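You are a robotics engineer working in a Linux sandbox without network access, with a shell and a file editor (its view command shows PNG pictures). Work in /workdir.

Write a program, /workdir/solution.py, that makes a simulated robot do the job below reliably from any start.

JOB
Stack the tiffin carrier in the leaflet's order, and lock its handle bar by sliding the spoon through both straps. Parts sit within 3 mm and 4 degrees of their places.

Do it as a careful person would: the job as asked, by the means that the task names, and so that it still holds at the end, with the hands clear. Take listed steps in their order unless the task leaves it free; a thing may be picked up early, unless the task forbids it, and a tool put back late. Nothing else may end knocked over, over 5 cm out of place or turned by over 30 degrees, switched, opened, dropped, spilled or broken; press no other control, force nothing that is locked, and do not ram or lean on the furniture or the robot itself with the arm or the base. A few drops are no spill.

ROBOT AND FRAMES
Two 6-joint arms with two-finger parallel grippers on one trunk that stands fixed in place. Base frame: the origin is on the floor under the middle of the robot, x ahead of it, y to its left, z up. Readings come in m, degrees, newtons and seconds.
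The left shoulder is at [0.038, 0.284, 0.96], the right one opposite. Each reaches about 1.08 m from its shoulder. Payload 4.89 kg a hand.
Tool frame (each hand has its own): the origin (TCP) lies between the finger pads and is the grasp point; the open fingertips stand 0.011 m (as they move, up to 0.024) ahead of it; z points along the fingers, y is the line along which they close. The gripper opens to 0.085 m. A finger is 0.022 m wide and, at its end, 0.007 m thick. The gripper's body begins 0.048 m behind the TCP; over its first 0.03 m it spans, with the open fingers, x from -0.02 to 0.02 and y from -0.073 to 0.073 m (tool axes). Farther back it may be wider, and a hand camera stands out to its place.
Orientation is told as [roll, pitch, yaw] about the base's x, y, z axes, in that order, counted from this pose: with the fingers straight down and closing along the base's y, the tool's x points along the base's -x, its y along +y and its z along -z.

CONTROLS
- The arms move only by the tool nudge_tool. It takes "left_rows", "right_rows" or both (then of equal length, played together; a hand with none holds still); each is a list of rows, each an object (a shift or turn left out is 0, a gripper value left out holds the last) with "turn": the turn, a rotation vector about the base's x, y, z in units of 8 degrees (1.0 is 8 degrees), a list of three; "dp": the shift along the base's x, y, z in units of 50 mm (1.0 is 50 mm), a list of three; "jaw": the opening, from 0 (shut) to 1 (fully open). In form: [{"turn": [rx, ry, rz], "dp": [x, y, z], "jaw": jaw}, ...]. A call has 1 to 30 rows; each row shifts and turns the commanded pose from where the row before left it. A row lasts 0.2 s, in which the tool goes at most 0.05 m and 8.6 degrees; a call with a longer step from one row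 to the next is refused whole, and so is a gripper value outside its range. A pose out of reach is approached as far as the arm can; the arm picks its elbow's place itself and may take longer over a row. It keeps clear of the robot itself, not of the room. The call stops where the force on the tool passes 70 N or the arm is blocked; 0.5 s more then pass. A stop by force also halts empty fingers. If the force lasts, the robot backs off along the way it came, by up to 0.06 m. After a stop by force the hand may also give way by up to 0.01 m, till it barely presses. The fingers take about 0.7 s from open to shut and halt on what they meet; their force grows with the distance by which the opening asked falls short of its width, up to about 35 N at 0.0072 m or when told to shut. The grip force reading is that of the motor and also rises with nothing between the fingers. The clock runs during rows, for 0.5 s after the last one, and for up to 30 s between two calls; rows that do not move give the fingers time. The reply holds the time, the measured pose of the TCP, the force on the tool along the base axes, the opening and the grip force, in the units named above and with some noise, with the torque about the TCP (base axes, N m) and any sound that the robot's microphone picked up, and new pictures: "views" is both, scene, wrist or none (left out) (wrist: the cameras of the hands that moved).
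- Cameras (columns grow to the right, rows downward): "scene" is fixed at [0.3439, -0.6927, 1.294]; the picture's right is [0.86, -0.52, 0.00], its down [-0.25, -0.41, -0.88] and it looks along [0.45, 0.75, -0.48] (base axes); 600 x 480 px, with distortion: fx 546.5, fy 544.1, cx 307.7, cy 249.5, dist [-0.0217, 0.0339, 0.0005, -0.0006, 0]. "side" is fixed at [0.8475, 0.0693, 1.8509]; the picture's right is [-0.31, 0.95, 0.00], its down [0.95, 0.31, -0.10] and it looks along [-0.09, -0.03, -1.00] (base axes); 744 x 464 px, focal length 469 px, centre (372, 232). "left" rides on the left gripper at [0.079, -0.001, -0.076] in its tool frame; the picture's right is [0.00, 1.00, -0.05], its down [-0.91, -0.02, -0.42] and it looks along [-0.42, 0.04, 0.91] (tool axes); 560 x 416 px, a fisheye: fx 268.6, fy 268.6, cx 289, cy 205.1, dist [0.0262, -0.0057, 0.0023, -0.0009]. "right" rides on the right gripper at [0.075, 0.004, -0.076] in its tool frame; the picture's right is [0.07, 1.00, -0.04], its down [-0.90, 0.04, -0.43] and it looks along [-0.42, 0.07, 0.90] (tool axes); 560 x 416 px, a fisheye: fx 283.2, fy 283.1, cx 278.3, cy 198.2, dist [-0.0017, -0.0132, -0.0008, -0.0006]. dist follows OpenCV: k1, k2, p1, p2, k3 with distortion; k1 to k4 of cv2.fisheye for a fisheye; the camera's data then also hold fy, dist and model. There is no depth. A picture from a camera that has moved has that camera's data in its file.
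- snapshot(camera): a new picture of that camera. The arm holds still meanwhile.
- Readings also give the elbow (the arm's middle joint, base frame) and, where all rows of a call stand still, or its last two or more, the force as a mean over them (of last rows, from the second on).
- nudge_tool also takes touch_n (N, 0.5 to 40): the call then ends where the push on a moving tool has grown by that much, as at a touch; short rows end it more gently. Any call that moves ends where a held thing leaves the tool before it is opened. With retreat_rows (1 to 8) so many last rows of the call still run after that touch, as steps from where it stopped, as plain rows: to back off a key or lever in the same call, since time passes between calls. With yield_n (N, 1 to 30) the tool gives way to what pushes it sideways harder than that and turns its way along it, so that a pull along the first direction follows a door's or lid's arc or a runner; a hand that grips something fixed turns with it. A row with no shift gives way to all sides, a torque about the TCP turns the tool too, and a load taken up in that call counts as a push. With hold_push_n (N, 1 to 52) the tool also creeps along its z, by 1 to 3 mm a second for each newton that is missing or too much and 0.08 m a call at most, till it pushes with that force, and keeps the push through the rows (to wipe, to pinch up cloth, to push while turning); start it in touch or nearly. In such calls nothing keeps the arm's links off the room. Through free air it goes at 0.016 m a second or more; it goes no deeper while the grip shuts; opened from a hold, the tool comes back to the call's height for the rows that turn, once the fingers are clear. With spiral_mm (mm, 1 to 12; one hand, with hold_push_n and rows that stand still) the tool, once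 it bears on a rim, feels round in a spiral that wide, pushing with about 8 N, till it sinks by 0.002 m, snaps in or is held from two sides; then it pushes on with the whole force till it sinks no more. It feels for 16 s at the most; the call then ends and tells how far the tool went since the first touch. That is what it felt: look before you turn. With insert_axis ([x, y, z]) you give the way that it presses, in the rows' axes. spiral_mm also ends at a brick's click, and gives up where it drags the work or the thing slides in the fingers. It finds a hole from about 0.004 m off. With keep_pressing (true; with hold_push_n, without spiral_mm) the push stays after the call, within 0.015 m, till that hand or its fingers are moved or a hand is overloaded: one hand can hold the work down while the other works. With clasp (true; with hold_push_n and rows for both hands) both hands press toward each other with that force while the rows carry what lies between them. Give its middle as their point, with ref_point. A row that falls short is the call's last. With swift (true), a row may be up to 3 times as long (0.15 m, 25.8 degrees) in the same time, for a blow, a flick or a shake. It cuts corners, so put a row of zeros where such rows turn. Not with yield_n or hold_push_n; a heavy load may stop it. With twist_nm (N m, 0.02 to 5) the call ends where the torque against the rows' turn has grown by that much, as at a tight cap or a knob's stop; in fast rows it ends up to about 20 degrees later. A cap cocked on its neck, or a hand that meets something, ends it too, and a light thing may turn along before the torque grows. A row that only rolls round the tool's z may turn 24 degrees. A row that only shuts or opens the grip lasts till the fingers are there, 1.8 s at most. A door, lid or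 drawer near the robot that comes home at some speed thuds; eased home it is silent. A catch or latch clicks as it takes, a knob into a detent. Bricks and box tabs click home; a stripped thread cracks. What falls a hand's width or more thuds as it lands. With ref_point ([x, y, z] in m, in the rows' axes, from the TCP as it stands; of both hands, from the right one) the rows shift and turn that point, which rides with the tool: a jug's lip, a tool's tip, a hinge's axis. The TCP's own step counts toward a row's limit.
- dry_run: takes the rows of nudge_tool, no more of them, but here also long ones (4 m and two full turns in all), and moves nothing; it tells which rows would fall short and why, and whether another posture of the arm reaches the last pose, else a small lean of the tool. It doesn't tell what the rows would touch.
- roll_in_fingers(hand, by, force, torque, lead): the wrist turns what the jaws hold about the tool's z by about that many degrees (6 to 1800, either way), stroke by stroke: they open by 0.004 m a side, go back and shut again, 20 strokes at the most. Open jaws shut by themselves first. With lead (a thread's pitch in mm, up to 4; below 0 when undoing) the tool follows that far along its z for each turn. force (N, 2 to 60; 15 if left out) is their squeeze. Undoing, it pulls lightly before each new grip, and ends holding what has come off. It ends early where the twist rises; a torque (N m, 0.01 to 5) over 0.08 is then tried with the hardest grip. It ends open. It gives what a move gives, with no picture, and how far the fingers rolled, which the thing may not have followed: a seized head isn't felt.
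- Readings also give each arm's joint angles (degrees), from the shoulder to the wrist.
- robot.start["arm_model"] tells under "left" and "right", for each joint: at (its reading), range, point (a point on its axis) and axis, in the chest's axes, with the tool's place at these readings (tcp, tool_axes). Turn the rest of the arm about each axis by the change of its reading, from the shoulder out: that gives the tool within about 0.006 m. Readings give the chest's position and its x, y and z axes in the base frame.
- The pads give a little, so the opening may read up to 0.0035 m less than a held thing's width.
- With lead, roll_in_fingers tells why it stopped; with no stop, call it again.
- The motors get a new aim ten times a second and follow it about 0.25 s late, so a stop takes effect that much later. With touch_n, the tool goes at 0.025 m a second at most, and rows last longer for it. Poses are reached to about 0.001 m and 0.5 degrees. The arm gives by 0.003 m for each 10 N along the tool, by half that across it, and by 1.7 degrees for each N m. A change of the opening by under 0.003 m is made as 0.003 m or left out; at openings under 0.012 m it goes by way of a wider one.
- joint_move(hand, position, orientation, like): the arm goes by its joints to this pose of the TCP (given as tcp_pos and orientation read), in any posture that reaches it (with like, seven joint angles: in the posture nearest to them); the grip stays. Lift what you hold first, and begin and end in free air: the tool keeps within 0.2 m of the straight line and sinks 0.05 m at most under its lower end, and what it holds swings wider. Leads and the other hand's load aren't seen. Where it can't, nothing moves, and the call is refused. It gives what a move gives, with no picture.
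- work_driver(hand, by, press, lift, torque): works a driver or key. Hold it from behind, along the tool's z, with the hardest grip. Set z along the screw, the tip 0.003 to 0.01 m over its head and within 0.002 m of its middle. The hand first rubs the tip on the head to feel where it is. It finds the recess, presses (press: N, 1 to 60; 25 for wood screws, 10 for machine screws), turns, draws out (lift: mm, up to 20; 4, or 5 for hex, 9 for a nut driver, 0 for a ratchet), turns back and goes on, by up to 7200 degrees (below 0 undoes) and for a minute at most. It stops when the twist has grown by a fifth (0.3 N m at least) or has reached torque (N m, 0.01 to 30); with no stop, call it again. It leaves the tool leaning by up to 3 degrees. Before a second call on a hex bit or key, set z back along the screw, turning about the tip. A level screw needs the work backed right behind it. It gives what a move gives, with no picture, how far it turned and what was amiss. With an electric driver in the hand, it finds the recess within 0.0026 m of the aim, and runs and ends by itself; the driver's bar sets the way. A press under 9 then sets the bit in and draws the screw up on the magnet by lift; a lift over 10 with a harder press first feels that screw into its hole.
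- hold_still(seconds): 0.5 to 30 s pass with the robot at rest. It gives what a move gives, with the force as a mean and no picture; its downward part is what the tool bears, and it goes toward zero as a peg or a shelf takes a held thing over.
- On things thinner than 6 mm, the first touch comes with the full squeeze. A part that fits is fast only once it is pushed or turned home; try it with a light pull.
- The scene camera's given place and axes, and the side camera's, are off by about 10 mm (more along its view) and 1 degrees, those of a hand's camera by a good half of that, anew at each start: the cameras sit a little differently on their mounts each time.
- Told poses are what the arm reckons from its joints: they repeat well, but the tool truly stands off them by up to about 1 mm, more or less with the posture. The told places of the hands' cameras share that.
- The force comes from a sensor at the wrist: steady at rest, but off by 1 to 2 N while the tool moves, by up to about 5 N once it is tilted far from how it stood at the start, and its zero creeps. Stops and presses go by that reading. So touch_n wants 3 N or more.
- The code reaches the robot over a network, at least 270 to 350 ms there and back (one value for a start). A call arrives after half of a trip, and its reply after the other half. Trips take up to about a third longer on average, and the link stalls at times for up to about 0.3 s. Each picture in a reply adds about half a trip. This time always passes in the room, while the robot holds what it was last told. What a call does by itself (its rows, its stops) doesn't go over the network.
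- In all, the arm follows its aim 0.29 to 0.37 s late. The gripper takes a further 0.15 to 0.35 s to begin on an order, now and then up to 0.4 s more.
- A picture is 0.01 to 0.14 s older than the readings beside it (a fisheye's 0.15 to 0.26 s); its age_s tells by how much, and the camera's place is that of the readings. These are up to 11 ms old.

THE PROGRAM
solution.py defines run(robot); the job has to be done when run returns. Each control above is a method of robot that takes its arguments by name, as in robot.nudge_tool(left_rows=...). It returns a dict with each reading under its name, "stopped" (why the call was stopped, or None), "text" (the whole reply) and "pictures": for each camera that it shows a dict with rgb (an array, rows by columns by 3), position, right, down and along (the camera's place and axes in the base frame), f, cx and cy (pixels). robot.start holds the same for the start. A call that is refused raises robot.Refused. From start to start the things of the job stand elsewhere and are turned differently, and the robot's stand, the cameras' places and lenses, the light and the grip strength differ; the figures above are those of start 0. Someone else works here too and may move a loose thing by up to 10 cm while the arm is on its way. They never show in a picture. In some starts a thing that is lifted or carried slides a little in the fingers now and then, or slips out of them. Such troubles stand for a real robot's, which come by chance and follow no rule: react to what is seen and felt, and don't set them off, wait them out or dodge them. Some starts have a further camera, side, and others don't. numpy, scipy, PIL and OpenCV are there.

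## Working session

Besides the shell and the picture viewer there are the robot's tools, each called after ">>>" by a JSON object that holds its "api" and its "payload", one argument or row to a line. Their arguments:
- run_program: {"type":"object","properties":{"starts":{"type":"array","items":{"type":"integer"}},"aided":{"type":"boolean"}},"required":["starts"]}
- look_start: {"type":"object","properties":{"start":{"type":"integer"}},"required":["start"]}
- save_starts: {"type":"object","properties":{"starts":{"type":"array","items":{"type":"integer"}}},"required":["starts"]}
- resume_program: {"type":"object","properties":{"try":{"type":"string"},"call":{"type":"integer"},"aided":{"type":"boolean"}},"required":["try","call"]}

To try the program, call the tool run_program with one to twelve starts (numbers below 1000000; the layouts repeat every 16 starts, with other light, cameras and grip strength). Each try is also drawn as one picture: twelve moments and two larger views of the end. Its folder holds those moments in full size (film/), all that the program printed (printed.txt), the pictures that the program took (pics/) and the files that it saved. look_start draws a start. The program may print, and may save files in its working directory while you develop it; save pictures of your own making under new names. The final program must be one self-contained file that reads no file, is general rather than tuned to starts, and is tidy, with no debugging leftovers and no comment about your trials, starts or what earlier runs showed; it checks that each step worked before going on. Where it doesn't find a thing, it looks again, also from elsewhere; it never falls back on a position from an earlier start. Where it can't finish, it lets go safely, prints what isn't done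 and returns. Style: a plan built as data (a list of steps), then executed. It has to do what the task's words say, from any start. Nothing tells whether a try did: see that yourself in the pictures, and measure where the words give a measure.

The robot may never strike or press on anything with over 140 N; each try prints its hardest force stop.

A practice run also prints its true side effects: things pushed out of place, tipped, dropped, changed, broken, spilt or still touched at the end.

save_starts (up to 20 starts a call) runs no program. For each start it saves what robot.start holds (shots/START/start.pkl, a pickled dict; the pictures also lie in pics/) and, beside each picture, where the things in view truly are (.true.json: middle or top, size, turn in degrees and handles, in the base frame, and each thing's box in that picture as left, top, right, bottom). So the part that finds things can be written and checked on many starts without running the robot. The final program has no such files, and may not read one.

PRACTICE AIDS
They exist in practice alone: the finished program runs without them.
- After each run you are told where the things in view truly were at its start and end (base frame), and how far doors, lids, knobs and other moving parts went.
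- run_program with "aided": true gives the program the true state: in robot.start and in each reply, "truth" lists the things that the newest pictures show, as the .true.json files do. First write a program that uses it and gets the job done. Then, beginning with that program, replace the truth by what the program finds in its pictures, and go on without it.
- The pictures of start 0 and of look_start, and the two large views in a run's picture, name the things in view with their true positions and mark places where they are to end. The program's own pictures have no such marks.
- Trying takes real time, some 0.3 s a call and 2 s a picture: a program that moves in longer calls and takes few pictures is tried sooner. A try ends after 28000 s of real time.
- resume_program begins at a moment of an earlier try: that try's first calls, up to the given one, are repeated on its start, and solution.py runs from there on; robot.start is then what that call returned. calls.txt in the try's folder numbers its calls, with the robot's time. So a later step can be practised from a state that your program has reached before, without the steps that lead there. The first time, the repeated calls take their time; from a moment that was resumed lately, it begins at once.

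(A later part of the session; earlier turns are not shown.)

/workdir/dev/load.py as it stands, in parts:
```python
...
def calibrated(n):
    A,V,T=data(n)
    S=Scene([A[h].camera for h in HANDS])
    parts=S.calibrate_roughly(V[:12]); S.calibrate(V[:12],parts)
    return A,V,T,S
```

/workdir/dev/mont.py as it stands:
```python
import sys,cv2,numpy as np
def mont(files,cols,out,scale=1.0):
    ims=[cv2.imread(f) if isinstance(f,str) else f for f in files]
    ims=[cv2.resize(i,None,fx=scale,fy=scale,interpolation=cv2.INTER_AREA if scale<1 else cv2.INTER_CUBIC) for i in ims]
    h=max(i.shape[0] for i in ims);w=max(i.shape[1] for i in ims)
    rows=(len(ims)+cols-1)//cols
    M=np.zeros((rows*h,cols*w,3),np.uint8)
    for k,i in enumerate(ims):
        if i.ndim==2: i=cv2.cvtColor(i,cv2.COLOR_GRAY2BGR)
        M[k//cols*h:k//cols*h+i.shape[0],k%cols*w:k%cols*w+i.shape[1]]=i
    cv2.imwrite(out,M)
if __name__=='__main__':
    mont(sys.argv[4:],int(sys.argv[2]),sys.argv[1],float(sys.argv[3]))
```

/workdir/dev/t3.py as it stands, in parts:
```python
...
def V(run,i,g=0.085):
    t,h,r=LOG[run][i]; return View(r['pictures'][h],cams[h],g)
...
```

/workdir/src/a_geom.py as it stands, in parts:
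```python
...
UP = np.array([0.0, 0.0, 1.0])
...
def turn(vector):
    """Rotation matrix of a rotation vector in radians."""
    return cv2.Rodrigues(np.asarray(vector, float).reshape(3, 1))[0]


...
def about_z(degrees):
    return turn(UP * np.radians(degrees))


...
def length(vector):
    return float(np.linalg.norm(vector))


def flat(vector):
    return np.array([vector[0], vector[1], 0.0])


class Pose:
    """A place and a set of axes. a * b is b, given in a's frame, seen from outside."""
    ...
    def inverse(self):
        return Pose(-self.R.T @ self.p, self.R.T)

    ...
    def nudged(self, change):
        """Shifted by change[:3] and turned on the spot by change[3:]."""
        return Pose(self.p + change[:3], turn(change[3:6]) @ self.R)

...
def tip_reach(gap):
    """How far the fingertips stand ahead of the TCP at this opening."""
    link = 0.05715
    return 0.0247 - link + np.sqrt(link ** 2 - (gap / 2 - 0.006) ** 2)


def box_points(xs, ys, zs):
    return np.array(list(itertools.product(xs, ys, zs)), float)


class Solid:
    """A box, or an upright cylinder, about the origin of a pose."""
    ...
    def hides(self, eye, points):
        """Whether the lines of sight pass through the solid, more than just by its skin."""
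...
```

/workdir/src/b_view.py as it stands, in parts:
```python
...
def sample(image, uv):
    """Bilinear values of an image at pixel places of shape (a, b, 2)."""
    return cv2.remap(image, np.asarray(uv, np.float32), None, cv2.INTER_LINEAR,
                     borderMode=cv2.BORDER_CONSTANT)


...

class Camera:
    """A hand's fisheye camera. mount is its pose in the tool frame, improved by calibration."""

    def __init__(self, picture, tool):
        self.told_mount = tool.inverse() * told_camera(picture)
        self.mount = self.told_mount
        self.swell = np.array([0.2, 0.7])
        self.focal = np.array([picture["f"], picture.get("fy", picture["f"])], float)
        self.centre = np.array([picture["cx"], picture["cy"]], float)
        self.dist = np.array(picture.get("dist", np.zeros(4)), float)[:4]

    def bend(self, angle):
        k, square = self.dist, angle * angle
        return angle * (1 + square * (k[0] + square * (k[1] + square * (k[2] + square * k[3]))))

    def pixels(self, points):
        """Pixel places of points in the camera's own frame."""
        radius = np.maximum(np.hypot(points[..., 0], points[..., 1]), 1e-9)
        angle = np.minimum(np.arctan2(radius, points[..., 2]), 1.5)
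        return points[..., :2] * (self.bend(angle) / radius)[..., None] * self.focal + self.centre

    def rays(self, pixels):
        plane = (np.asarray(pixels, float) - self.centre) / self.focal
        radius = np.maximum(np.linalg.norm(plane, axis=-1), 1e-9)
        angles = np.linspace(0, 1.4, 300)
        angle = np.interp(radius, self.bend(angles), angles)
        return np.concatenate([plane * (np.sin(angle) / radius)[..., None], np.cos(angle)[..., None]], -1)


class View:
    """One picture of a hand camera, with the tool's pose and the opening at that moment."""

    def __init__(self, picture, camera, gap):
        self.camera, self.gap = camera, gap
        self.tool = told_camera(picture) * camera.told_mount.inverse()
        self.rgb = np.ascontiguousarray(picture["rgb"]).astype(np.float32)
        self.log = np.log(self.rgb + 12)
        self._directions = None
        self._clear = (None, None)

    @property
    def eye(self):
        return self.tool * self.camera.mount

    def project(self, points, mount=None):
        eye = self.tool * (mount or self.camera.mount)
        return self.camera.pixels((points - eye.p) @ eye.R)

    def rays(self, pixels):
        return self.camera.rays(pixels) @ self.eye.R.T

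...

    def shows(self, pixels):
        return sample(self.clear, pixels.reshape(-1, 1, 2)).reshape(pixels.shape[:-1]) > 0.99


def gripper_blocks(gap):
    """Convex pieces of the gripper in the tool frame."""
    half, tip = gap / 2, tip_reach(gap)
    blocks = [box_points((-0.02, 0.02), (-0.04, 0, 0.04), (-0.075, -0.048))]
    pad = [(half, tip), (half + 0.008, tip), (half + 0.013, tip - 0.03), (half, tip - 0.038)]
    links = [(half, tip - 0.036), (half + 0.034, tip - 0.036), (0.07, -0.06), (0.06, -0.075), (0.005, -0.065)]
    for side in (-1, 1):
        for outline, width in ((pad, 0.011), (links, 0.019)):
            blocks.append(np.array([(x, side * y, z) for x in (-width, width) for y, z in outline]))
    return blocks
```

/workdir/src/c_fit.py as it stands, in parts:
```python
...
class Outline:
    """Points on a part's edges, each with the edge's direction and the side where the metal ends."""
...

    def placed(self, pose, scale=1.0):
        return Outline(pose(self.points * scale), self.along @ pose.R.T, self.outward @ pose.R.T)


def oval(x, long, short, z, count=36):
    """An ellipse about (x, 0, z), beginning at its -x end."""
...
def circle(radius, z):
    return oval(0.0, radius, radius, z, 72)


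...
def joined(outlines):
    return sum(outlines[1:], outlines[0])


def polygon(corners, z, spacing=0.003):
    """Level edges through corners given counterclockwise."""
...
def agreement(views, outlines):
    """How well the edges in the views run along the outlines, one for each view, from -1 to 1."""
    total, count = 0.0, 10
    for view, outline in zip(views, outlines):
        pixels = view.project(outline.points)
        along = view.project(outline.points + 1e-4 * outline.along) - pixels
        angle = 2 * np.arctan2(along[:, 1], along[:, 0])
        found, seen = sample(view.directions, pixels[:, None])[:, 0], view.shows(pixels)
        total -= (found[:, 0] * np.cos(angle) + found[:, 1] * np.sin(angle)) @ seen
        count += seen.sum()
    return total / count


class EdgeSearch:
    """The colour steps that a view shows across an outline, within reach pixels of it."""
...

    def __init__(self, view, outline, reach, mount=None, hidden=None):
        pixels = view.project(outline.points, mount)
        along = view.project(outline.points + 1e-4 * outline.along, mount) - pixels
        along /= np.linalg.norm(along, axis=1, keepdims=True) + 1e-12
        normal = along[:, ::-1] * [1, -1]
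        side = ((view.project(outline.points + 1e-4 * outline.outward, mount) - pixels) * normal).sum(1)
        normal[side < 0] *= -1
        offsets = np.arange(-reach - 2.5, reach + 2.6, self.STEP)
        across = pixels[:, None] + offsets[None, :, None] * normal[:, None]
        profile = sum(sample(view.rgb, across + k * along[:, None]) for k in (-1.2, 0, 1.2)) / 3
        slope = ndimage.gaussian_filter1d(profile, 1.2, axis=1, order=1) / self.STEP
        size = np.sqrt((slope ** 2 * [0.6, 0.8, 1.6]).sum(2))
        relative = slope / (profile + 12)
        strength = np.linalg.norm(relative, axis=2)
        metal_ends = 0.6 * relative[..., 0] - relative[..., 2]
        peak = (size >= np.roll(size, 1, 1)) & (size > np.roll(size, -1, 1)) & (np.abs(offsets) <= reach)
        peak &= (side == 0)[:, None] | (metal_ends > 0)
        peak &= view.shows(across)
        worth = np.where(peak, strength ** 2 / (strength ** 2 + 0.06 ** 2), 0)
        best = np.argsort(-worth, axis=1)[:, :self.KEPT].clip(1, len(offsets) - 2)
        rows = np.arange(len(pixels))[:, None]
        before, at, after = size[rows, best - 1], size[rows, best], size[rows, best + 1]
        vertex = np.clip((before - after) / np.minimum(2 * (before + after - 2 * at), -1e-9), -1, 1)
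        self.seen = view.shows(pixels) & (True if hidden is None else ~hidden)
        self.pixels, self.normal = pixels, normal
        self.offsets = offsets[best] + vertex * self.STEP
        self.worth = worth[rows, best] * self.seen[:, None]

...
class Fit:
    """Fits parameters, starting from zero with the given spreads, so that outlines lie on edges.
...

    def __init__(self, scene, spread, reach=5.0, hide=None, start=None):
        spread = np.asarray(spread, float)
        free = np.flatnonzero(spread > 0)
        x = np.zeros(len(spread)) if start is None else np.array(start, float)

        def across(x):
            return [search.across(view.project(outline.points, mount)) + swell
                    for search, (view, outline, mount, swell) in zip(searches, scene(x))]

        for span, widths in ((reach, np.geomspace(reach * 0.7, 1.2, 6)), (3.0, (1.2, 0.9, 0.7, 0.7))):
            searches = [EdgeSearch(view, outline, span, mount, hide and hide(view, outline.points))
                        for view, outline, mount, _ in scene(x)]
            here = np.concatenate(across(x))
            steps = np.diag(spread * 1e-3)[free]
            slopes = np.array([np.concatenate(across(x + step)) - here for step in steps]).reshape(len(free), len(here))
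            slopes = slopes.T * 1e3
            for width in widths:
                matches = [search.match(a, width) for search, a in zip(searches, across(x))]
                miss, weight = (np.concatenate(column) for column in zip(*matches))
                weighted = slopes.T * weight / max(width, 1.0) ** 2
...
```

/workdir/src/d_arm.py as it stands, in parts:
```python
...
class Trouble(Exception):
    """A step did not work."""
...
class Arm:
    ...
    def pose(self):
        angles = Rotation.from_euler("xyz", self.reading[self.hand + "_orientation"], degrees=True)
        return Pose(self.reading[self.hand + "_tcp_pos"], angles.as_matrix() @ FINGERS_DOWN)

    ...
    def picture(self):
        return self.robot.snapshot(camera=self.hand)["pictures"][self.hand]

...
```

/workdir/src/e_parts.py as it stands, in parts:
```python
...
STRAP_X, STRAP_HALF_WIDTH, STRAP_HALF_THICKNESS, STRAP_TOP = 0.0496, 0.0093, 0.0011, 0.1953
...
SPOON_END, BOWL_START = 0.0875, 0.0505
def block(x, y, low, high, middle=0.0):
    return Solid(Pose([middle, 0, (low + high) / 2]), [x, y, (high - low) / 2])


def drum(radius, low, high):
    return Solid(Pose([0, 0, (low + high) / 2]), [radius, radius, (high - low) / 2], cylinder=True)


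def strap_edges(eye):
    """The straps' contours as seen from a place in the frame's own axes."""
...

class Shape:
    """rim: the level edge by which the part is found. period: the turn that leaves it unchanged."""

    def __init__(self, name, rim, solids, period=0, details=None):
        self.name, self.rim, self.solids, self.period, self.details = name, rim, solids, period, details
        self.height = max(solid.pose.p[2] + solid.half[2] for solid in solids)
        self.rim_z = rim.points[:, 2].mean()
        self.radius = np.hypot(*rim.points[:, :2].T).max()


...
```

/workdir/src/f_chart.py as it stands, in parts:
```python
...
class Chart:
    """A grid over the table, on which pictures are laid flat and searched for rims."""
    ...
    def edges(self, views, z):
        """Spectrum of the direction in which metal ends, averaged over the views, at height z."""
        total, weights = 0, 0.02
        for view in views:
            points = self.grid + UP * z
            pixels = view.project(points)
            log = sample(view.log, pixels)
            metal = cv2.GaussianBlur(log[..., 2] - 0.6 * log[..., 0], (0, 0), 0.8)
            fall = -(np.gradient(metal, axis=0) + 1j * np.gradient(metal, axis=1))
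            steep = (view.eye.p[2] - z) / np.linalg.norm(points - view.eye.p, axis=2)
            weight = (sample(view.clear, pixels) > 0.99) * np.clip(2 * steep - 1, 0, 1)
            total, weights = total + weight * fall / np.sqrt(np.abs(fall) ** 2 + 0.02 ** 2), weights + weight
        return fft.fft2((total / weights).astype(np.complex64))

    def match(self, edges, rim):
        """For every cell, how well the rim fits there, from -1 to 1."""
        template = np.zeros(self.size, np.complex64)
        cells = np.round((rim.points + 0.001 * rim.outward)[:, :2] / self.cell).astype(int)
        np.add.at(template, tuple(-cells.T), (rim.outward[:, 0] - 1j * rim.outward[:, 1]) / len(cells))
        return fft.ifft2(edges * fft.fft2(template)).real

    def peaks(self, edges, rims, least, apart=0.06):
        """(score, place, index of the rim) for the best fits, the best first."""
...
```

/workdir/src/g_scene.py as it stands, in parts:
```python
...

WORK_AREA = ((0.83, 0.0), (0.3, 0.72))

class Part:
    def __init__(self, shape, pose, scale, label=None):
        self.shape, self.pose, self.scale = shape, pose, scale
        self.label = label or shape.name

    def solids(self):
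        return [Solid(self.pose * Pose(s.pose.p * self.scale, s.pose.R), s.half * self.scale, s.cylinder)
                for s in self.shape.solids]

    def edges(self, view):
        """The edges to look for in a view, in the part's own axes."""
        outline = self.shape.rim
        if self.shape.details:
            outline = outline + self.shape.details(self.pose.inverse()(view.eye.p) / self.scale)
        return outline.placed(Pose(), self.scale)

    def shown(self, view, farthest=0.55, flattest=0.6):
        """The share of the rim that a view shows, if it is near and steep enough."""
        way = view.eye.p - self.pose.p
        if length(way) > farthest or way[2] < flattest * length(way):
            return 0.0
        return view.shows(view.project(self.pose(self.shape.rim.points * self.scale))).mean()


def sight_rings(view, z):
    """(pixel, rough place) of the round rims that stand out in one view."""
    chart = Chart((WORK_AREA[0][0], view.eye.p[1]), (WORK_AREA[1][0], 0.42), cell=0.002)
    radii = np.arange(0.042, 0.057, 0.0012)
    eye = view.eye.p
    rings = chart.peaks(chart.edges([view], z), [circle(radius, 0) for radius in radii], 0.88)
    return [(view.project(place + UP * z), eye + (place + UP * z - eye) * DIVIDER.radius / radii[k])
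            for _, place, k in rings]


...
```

View /workdir/dev/m1.png

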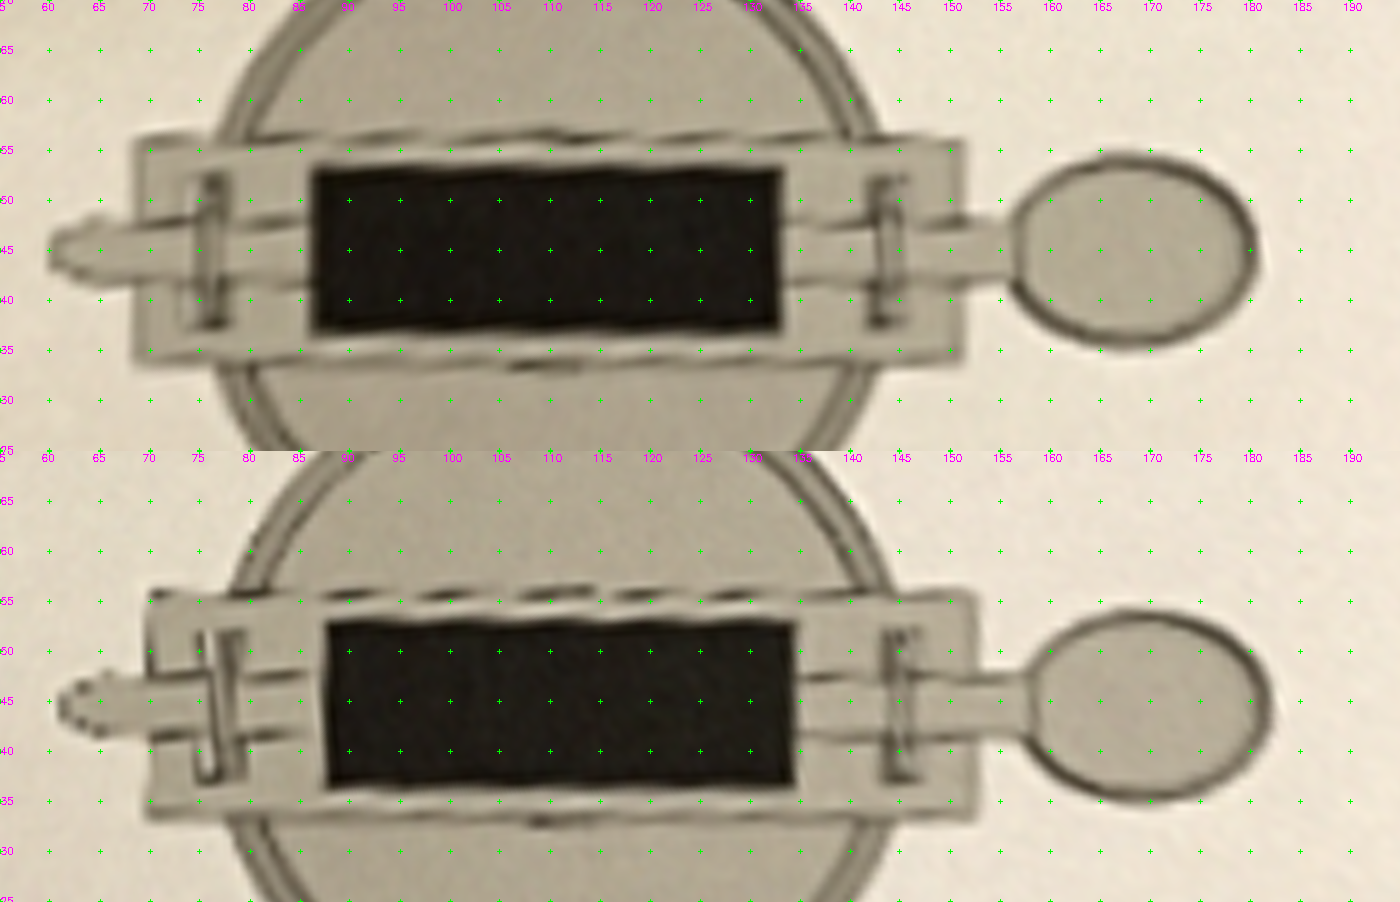

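```bash
cd /workdir && python3 - <<'E'
import pickle,numpy as np,sys
sys.path.insert(0,'dev')
from mont import mont
L=pickle.load(open('runs/007_start0/log.pkl','rb'))
print(' '.join(f'{i}{l[0]}' for i,l in enumerate(L)))
mont([np.ascontiguousarray(L[i][2]['pictures'][L[i][1]]['rgb'][::-1,::-1,::-1]) for i in (5,6,20,21,22,12,13,14,16,51,52,57,61,63,24)],5,'dev/m1.png',0.68)
E
```

```text
0frame 1base 2strap 3pre 4lookpose 5preins 6over 7down 8placed 9frame 10pre 11grip 12over 13in 14low 15down 16placed 17frame 18pre 19lookpose 20preins 21over 22down 23placed 24frame 25pre 26grip 27over 28in 29low 30down 31placed 32frame 33pre 34lookpose 35preins 36over 37down 38placed 39frame 40pre 41grip 42over 43in 44low 45down 46placed 47frame 48pre 49lookpose 50preins 51over 52down 53placed 54frame 55pre 56over 57down 58placed 59pre 60over 61barover 62down 63placed 64strap 65side 66
```

View /workdir/dev/m1.png

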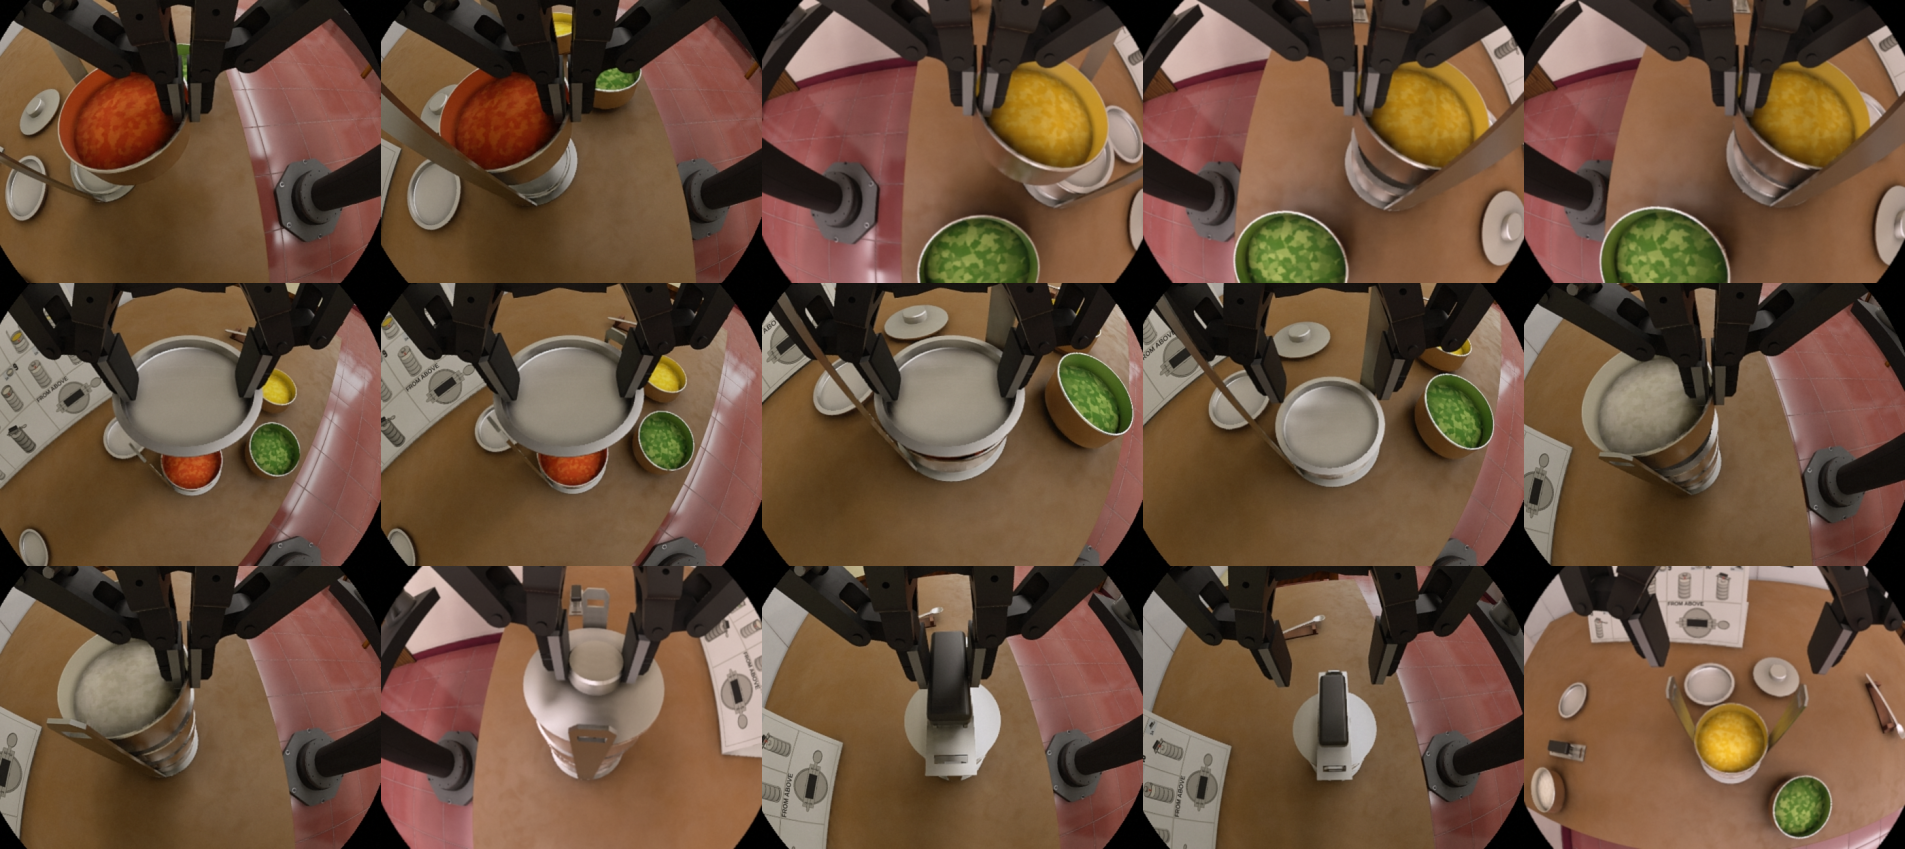

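```bash
cd /workdir && python3 - <<'E'
s=open('src/b_view.py').read()
i=s.index('def gripper_blocks'); s=s[:i].rstrip()+'\n'
i=s.index('    @property\n    def clear'); j=s.index('    def shows')
s=s[:i]+s[j:]
s=s.replace('''        return sample(self.clear, pixels.reshape(-1, 1, 2)).reshape(pixels.shape[:-1]) > 0.99''','''        return self.camera.shows(pixels, self.gap)''')
s=s.replace("        self._clear = (None, None)\n","")
s=s.replace('''class Camera:''','''def gripper_blocks(gap):
    """Convex pieces of the gripper in the tool frame."""
    half, tip = gap / 2, tip_reach(gap)
    knuckle = 0.042 + 0.68 * half
    pieces = [(0.018, [(0, -0.05), (0.03, -0.05), (0.04, -0.075), (0, -0.075)]),
              (0.011, [(half, tip), (half + 0.008, tip), (half + 0.013, tip - 0.03), (half, tip - 0.038)]),
              (0.014, [(half + 0.002, tip - 0.036), (half + 0.012, tip - 0.034), (half + 0.029, tip - 0.038),
                       (knuckle, -0.065), (0.012, -0.07)]),
              (0.019, [(half + 0.004, tip - 0.042), (half + 0.014, tip - 0.042), (0.022, -0.07), (0.008, -0.07)])]
    return [np.array([(x, side * y, z) for x in (-width, width) for y, z in outline])
            for width, outline in pieces for side in (-1, 1)]


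class Camera:''')
i=s.index('    def rays(self, pixels):\n        plane'); j=s.index('class View:')
s=s[:i]+'''    def shows(self, pixels, gap):
        """Whether these pixels show neither this hand's gripper nor the lens's dark corners."""
        key = (self.mount, round(gap, 3))
        if key not in self.masks:
            mask = self.lens.copy()
            for piece in gripper_blocks(gap):
                hull = cv2.convexHull(np.round(self.pixels(self.mount.inverse()(piece))).astype(np.int32))
                cv2.fillConvexPoly(mask, hull, 0)
                cv2.polylines(mask, [hull], True, 0, 24 if self.mount is self.told_mount else 8)
            self.masks[key] = mask.astype(np.float32)
        grid = pixels if pixels.ndim == 3 else pixels[None]
        return sample(self.masks[key], grid).reshape(pixels.shape[:-1]) > 0.99


'''+s[j:]
s=s.replace('''    def rays(self, pixels):
        return self.camera.rays(pixels) @ self.eye.R.T

''','')
s=s.replace('''[:4]

    def bend''','''[:4]
        self.lens, self.masks = lens_mask(picture["rgb"]), {}

    def bend''')
s=s.replace('''def gripper_blocks''','''def lens_mask(rgb):
    height, width = rgb.shape[:2]
    radius = np.hypot(*np.meshgrid(np.arange(width) - width / 2, np.arange(height) - height / 2)) / width
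    lit = (radius < 0.43) | (radius < 0.51) & (cv2.blur(rgb.max(2), (5, 5)) > 8)
    return ndimage.binary_erosion(lit, iterations=5).astype(np.uint8)


def gripper_blocks''')
open('src/b_view.py','w').write(s)
c=open('src/f_chart.py').read().replace('(sample(view.clear, pixels) > 0.99)','view.shows(pixels)')
open('src/f_chart.py','w').write(c)
E
cd dev; cat > t13.py <<'E'
from t3 import *
ims=[]
for i,g in ((24,.085),(9,.085),(20,.0033),(49,.0033),(12,.068),(56,.03)):
    v=V(7,i,g); X,Y=np.meshgrid(np.arange(560.),np.arange(416.)); m=v.shows(np.dstack([X,Y])).astype(np.uint8)
    im=(255*(v.rgb[...,::-1]/255)**0.6).astype(np.uint8).copy(); cv2.drawContours(im,cv2.findContours(m,cv2.RETR_LIST,cv2.CHAIN_APPROX_NONE)[0],-1,(0,255,0)); ims.append(im[::-1,::-1])
mont(ims,3,'m1.png',0.9)
E
python3 t13.py
```

```text
(no output)
```

View /workdir/dev/m1.png

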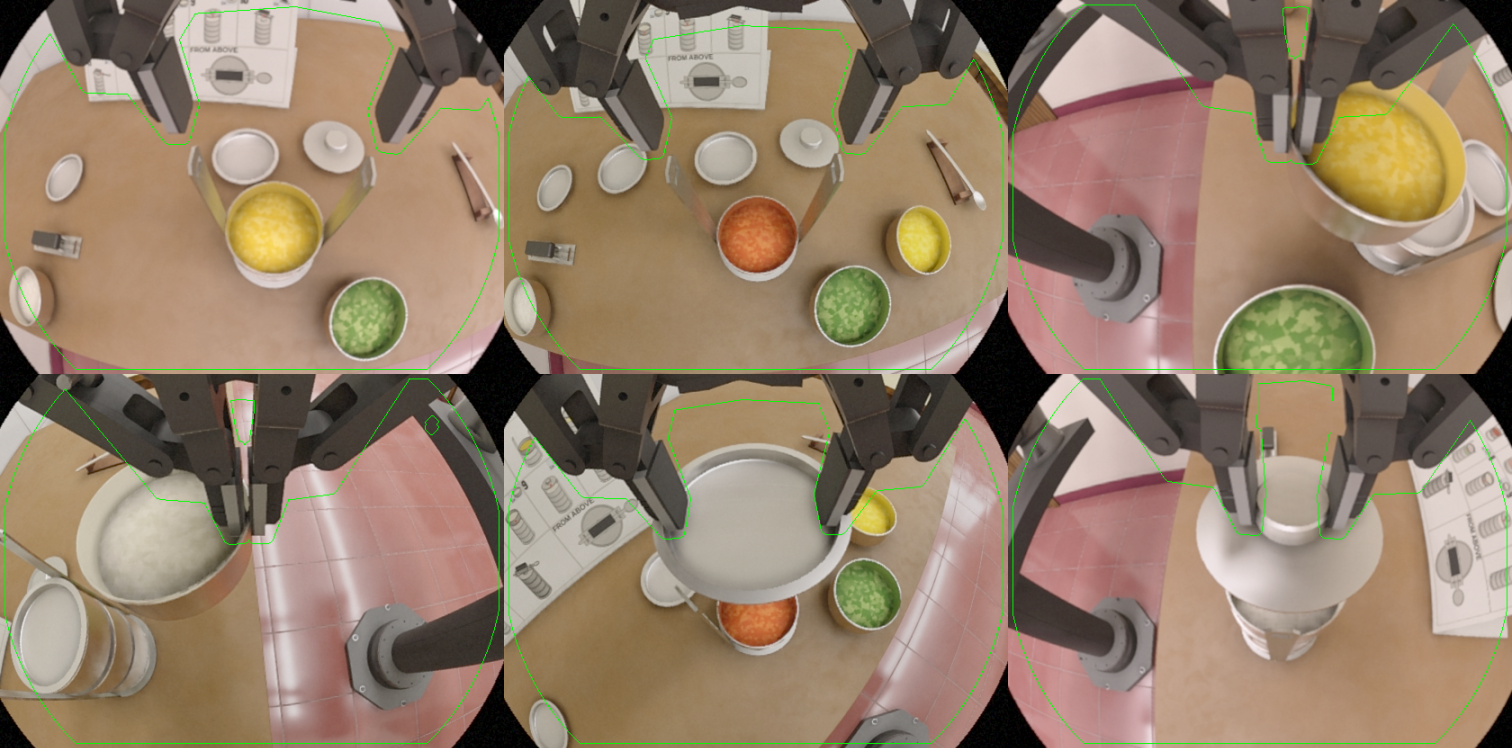

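```bash
cd /workdir && python3 - <<'E'
s=open('src/b_view.py').read()
s=s.replace('0.042 + 0.68 * half','0.042 + 0.8 * half').replace('(half + 0.002, tip - 0.036), (half + 0.012, tip - 0.034), (half + 0.029, tip - 0.038)','(half + 0.002, tip - 0.037), (half + 0.012, tip - 0.037), (half + 0.029, tip - 0.043)').replace('(half + 0.013, tip - 0.03), (half, tip - 0.038)','(half + 0.014, tip - 0.038), (half, tip - 0.038)').replace('(half + 0.004, tip - 0.042), (half + 0.014, tip - 0.042)','(half + 0.004, tip - 0.045), (half + 0.014, tip - 0.045)')
open('src/b_view.py','w').write(s)
s=open('src/c_fit.py').read()
s=s.replace("self.pixels, self.normal = pixels, normal","self.pixels, self.normal, self.sided = pixels, normal, side != 0").replace("mount)) + swell\n","mount)) + swell * search.sided\n")
s=s.replace('''    def placed(self, pose''','''    def unsided(self):
        return Outline(self.points, self.along)

    def widened(self, by):
        return Outline(self.points + by * self.outward, self.along, self.outward)

    def placed(self, pose''')
open('src/c_fit.py','w').write(s)
s=open('src/f_chart.py').read().replace("(rim.points + 0.001 * rim.outward)[:, :2]","rim.points[:, :2]")
open('src/f_chart.py','w').write(s)
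s=open('src/e_parts.py').read()
s=s[:s.index('class Shape')]+'''def rectangle(x, y, z):
    return polygon([(x, -y), (x, y), (-x, y), (-x, -y), (x, -y)], z)


class Shape:
    """rim: the level edge by which a part is found. marks: further edges that tell it from others.

    period: the turn that leaves it unchanged, 0 if it is round. lifts: heights at which it may lie.
    """

    def __init__(self, name, rim, solids, marks=None, period=0, lifts=(0.0,)):
        self.name, self.rim, self.solids, self.marks, self.period, self.lifts = name, rim, solids, marks, period, lifts
        self.height = max(solid.pose.p[2] + solid.half[2] for solid in solids)
        self.rim_z = rim.points[:, 2].mean()
        self.radius = np.hypot(*rim.points[:, :2].T).max()


TIER = Shape("tier", circle(0.0455, 0.0439), [drum(0.0455, 0, 0.0439)])
DIVIDER = Shape("divider plate", circle(0.0466, 0.0106), [drum(0.0466, 0.008, 0.0106), drum(0.042, 0, 0.008)],
                marks=circle(0.038, 0.007))
LID = Shape("lid", circle(0.0464, 0.0096), [drum(0.0464, 0, 0.0096), drum(0.015, 0, 0.024)], marks=circle(0.015, 0.024))
FRAME = Shape("frame", circle(0.0509, 0.0029),
              [drum(0.0509, 0, 0.0029), *(block(STRAP_HALF_THICKNESS, STRAP_HALF_WIDTH, 0, STRAP_TOP, x)
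                                          for x in (-STRAP_X, STRAP_X))], period=180)
BAR = Shape("handle bar", rectangle(0.06, 0.0162, 0.0028),
            [block(0.06, 0.0162, 0, 0.0028), block(0.028, 0.0105, 0, 0.023), block(0.0335, 0.0115, 0.022, 0.0344)],
            marks=rectangle(0.0335, 0.0115, 0.031), period=180)
SPOON = Shape("spoon", polygon([(0.049, 0.0045), (-0.0805, 0.0045), (-SPOON_END, 0.0018), (-SPOON_END, -0.0018),
                                (-0.0805, -0.0045), (0.049, -0.0045)], 0.0015) + oval(0.069, 0.0185, 0.014, 0.0)[3:-2],
              [block(0.069, 0.0045, -0.0015, 0.0015, -0.0185), block(0.014, 0.009, -0.004, 0.0, 0.069)],
              period=360, lifts=(0.0235, 0.004))
NEEDED = {TIER: 4, DIVIDER: 3, LID: 1, FRAME: 1, BAR: 1, SPOON: 1}
'''
open('src/e_parts.py','w').write(s)
s=open('src/g_scene.py').read()
s=s.replace('''        if self.shape.details:
            outline = outline + self.shape.details(''','''        if self.shape is FRAME:
            outline = outline + strap_edges(''')
s=s.replace('''def sight_rings''','''def tint(log):
    """Hue and saturation of a colour, as a point in the unit disc."""
    point = np.array([log[0] - log[1], (log[0] + log[1]) / 2 - log[2]])
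    return point / np.hypot(length(point), 0.45)


def sight_rings''')
s=s.replace('''        self.label = label or shape.name
''','''        self.label = shape.name
        self.tint = None
''').replace(", scale, label=None)",", scale)")
s+='''
    def hidden(self, eye, points):
        return np.any([np.zeros(len(points), bool)] + [solid.hides(eye, points) for part in self.parts
                                                       for solid in part.solids()], axis=0)

    def likeness(self, part, views):
        """What speaks for or against a part, apart from its rim. Also notes its colour or its straps' turn."""
        views = [view for view in views if part.shown(view) > 0.4]

        def marked(marks):
            return agreement(views, [marks.placed(part.pose, part.scale)] * len(views))

        def straps(yaw):
            part.pose = Pose(part.pose.p, about_z(yaw))
            return agreement(views, [part.edges(view).placed(part.pose) for view in views])

        if not views:
            return -1.0
        if part.shape is FRAME:
            return straps(max(range(0, 180, 2), key=straps)) - 0.5
        if part.shape is TIER:
            food = part.pose(np.vstack([circle(radius, 0.027).points for radius in (0.006, 0.013, 0.02)]))
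            colours = [sample(view.log, view.project(food)[None])[0, view.shows(view.project(food))] for view in views]
            part.tint = tint(np.median(np.vstack(colours + [np.zeros(3)]), axis=0))
            return 0.1
        rival = {LID: DIVIDER, DIVIDER: LID}.get(part.shape)
        if rival:
            return 0.5 * (marked(part.shape.marks) - marked(rival.marks)) - 0.25
        return 0.0 if part.shape.marks is None else marked(part.shape.marks) - 0.4

    def candidates(self, shape, views, area=WORK_AREA):
        """(score, part) wherever the views seem to show this shape on the table."""
        chart = Chart(*area)
        yaws = np.arange(0, shape.period, 3) if shape in (BAR, SPOON) else [0]
        rim = shape.rim.placed(Pose(), self.scale).widened(0.002 if shape is TIER else 0.0007)
        rims = [rim.placed(Pose(R=about_z(yaw))) for yaw in yaws]
        found = []
        for lift in shape.lifts:
            edges = chart.edges(views, self.table + lift + shape.rim_z * self.scale)
            for score, place, k in chart.peaks(edges, rims, 0.45)[:NEEDED[shape] + 8]:
                part = Part(shape, Pose(place + UP * (self.table + lift), about_z(yaws[k])), self.scale)
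                found.append((score + self.likeness(part, views), part))
        return sorted([item for item in found if item[0] > LEAST], key=lambda item: -item[0])

    def take_stock(self, views):
        """Finds all parts anew. Returns the names of those that are missing."""
        self.parts = []
        pool = [item for shape in NEEDED for item in self.candidates(shape, views)]
        for _, part in sorted(pool, key=lambda item: -item[0]):
            free = all(length(flat(part.pose.p - other.pose.p)) > 0.05 for other in self.parts)
            if free and len(self.all(part.shape)) < NEEDED[part.shape]:
                self.parts.append(part)
        return [shape.name for shape in NEEDED if len(self.all(shape)) < NEEDED[shape]]

    def all(self, shape):
        return [part for part in self.parts if part.shape is shape]

    def match(self, parts, views, spread, reach=6.0, start=None):
        """Fits one common shift and turn of the parts to the views. Returns that motion and the fit.

        spread: how far off the first part may be: across and up (mm), in tilt and in yaw (degrees).
        """
        across, up, tilt, yaw = spread
        pivot = Pose(parts[0].pose(UP * parts[0].shape.rim_z))
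        outlines = [(view, part.edges(view).placed(part.pose), view.camera.swell[int(part.shape is TIER)])
                    for view in views for part in parts]
        outlines = [(view, outline[~self.hidden(view.eye.p, outline.points)], swell) for view, outline, swell in outlines]
        outlines = [item for item in outlines if len(item[1].points)]
        if not outlines:
            raise Trouble(f"the {parts[0].label} is hidden")

        def motion(x):
            return pivot.nudged(x) * pivot.inverse()

        def scene(x):
            return [(view, outline.placed(motion(x)), None, swell) for view, outline, swell in outlines]

        fit = Fit(scene, [across / 1000, across / 1000, up / 1000, *np.radians([tilt, tilt, yaw])], reach, start)
        return motion(fit.x), fit
'''
s=s.replace('WORK_AREA = ','LEAST = 0.3\nWORK_AREA = ')
open('src/g_scene.py','w').write(s)
s=open('src/c_fit.py').read()
s=s.replace("reach=5.0, hide=None, start=None","reach=5.0, start=None").replace('''EdgeSearch(view, outline, span, mount, hide and hide(view, outline.points))
                        for view''','''EdgeSearch(view, outline, span, mount) for view''').replace("mount=None, hidden=None)","mount)").replace(" & (True if hidden is None else ~hidden)","")
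open('src/c_fit.py','w').write(s)
E
cat > src/h_leaflet.py <<'E'


# ---------------------------------------------------------------- the leaflet

class Leaflet:
    """The leaning sheet behind the parts. Its own axes: x along the lower edge, y up the sheet."""

    HALF_WIDTH, HEIGHT, SLOPE = 0.2105, 0.302, 60.4
    FOOD_IN_PANELS = ((-0.081, 0.2135), (0.080, 0.223), (-0.162, 0.144), (0.0, 0.1505))

    def __init__(self, views, table):
        chart = Chart((1.05, 0.0), (0.25, 0.6), cell=0.003)
        z = table + 0.004
        edge = polygon([(-self.HALF_WIDTH, 0), (self.HALF_WIDTH, 0)], 0)
        beyond = joined([polygon([(x + 0.04, 0), (x, 0)], 0) for x in (-self.HALF_WIDTH - 0.04, self.HALF_WIDTH)])
        tries = list(itertools.product(np.arange(-130, -50, 1.5), np.arange(0.9, 1.11, 0.03)))
        found = chart.peaks(chart.edges(views, z), [(edge + beyond).placed(Pose(R=about_z(yaw)), scale)
                                                    for yaw, scale in tries], 0.4, apart=0.15)
        fits = [self.fitted(views, Pose(place + UP * z, about_z(tries[k][0])), tries[k][1]) for _, place, k in found[:3]]
        support, self.pose, self.scale = max(fits, key=lambda fit: fit[0], default=(0, None, None))
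        self.support = support
        if support < 0.5:
            raise Trouble("the leaflet is not in view")

    def fitted(self, views, stand, scale):
        """Finds the sheet's side edges, then fits its whole border."""
        def sheet(x):
            return stand * Pose([x[0], x[1], 0], about_z(x[2]) @ turn([np.radians(self.SLOPE + x[3]), 0, 0]))

        def paper_ends(x, side):
            strip = np.linspace([x, 0.01, 0], [x, 0.1, 0], 20) + side * np.array([[[-0.002, 0, 0]], [[0.002, 0, 0]]])
            pixels = [(view, view.project(sheet(np.zeros(4))(strip))) for view in views]
            return sum(-np.diff(sample(view.log, uv)[..., 2], axis=0)[0] @ view.shows(uv).all(0) for view, uv in pixels)

        left, right = (max(side * self.HALF_WIDTH * scale + np.arange(-0.05, 0.05, 0.002), key=lambda x: paper_ends(x, side))
                       for side in (-1, 1))
        stand, scale = stand * Pose([(left + right) / 2, 0, 0]), (right - left) / 2 / self.HALF_WIDTH
        border = rectangle(self.HALF_WIDTH, self.HEIGHT / 2, 0)[::3].placed(Pose([0, self.HEIGHT / 2, 0])).unsided()
        fit = Fit(lambda x: [(view, border.placed(sheet(x), scale + x[4]), None, 0) for view in views],
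                  [0.002, 0.003, 1.0, 2.0, 0.01], reach=5)
        return fit.support, sheet(fit.x), scale + fit.x[4]

    def solid(self):
        return Solid(self.pose * Pose([0, self.HEIGHT / 2 * self.scale, -0.03]),
                     [self.HALF_WIDTH * self.scale, self.HEIGHT / 2 * self.scale, 0.03])

    def order(self, views, scene):
        """The tiers from the lowest up, by the colour of the food in the panels that add one."""
        drawn = []
        for x, y in self.FOOD_IN_PANELS:
            food = box_points(np.linspace(-0.006, 0.006, 5), (-0.001, 0.001), [0]) + [x, y, 0]
            points = self.pose(np.array([food, food + [0.027, -0.008, 0]]) * self.scale)
            colours = [np.median(sample(view.log, view.project(points)), axis=1) for view in views
                       if view.shows(view.project(points)).all() and length(view.eye.p - points[0, 0]) < 0.65
                       and not scene.hidden(view.eye.p, points.reshape(-1, 3)).any()]
            if not colours:
                raise Trouble("a panel of the leaflet is not in view")
            drawn.append(np.median([tint(food - paper) for food, paper in colours], axis=0))

        def mismatch(tiers):
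            return sum(length(tier.tint - colour) for tier, colour in zip(tiers, drawn))

        best, second = sorted(itertools.permutations(scene.all(TIER)), key=mismatch)[:2]
        self.margin = mismatch(best), mismatch(second)
        if mismatch(second) - mismatch(best) < 0.25:
            raise Trouble("the leaflet's colours are unclear")
        return list(best)
E
cat > dev/t14.py <<'E'
from load import *
import time,collections
st=collections.defaultdict(list)
for n in eval(sys.argv[1]):
    A,V,T,S=calibrated(n); V=V[:12]; t0=time.time()
    def near(p): return min([t for t in T if t['kind']!='rest'],key=lambda t:length(flat(p.pose.p-t['centre'])))
    c0=S.candidates
    def cand(sh,v):
        r=c0(sh,v)
        for s,p in r:
            t=near(p); st[sh.name,t['kind'] if length(flat(p.pose.p-t['centre']))<0.008 else 'none'].append(s)
        return r
    S.candidates=cand
    miss=S.take_stock(V); bad=[p.label for p in S.parts if near(p)['kind'] not in p.label or length(flat(p.pose.p-near(p)['centre']))>0.004]; t1=time.time()
    t=[t for t in T if t['kind']=='leaflet'][0]
    try:
        L=Leaflet(V,S.table); o=L.order(V,S)
        print(n,miss,bad,'%.2f %.3f %.1f'%(L.support,L.scale/t['size'][0]*.421,L.pose.yaw-t['yaw']),np.round(L.margin,2),[near(p)['name'][:5] for p in o],'%.1f %.1f'%(t1-t0,time.time()-t1))
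    except Trouble as e: print(n,miss,bad,e)
for k,v in sorted(st.items()): print(k,len(v),np.sort(v)[:3].round(2),np.sort(v)[-3:].round(2))
E
cd dev; python3 t14.py 'range(32,48)'
```

```text
32 [] [] 0.80 1.003 0.5 [0.85 1.54] ['tomat', 'lemon', 'green', 'curd '] 5.4 0.9
33 [] [] 0.86 1.001 0.3 [0.75 1.57] ['tomat', 'lemon', 'green', 'curd '] 5.1 0.8
34 [] [] 0.82 1.001 -0.1 [0.55 1.43] ['tomat', 'lemon', 'green', 'curd '] 5.3 0.7
35 [] [] 0.87 1.002 -0.2 [0.8  1.28] ['tomat', 'lemon', 'green', 'curd '] 5.2 0.7
36 [] [] 0.85 1.001 -0.0 [0.58 1.27] ['tomat', 'lemon', 'green', 'curd '] 5.1 0.7
37 [] [] 0.74 1.001 0.2 [1.03 1.51] ['tomat', 'lemon', 'green', 'curd '] 5.2 0.7
38 [] [] 0.77 1.001 -0.4 [0.91 1.46] ['tomat', 'lemon', 'green', 'curd '] 4.8 0.7
39 [] [] 0.94 1.002 -0.2 [0.46 1.2 ] ['tomat', 'lemon', 'green', 'curd '] 4.5 0.7
40 [] [] 0.91 1.003 0.1 [0.42 1.21] ['tomat', 'lemon', 'green', 'curd '] 4.4 0.7
41 [] [] 0.91 1.003 -0.3 [0.69 1.42] ['tomat', 'lemon', 'green', 'curd '] 4.3 0.7
42 [] [] 0.76 0.999 -0.4 [0.51 1.35] ['tomat', 'lemon', 'green', 'curd '] 4.6 0.7
43 [] [] 0.89 1.002 -0.4 [0.75 1.36] ['tomat', 'lemon', 'green', 'curd '] 4.6 0.7
44 [] [] 0.84 1.001 -0.5 [0.88 1.36] ['tomat', 'lemon', 'green', 'curd '] 4.6 0.7
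45 [] [] 0.92 1.001 0.3 [0.48 1.43] ['tomat', 'lemon', 'green', 'curd '] 4.4 0.7
46 [] [] 0.88 1.006 0.1 [0.89 1.41] ['tomat', 'lemon', 'green', 'curd '] 4.5 0.7
47 [] [] 0.89 1.000 0.3 [0.56 1.41] ['tomat', 'lemon', 'green', 'curd '] 4.4 0.7
('divider plate', 'frame') 16 [0.34 0.45 0.47] [0.71 0.72 0.75]
('divider plate', 'lid') 16 [0.42 0.52 0.52] [0.57 0.59 0.64]
('divider plate', 'plate') 48 [0.97 0.99 0.99] [1.1  1.11 1.11]
('divider plate', 'tier') 3 [0.46 0.47 0.57] [0.46 0.47 0.57]
('frame', 'frame') 16 [0.92 0.93 0.98] [1.13 1.14 1.18]
('frame', 'lid') 3 [0.45 0.45 0.51] [0.45 0.45 0.51]
('frame', 'none') 1 [0.31] [0.31]
('frame', 'plate') 5 [0.42 0.44 0.44] [0.44 0.45 0.52]
('handle bar', 'bar') 16 [1.05 1.07 1.14] [1.28 1.29 1.33]
('handle bar', 'none') 44 [0.31 0.31 0.31] [0.53 0.53 0.54]
('lid', 'frame') 1 [0.33] [0.33]
('lid', 'lid') 16 [0.81 0.88 0.9 ] [0.96 0.97 1.05]
('lid', 'plate') 48 [0.31 0.35 0.35] [0.45 0.45 0.47]
('spoon', 'none') 128 [0.45 0.45 0.45] [0.64 0.64 0.65]
('spoon', 'spoon') 17 [0.5  0.83 0.9 ] [0.98 0.98 0.98]
('tier', 'tier') 64 [0.7  0.82 0.84] [1.08 1.08 1.08]
```

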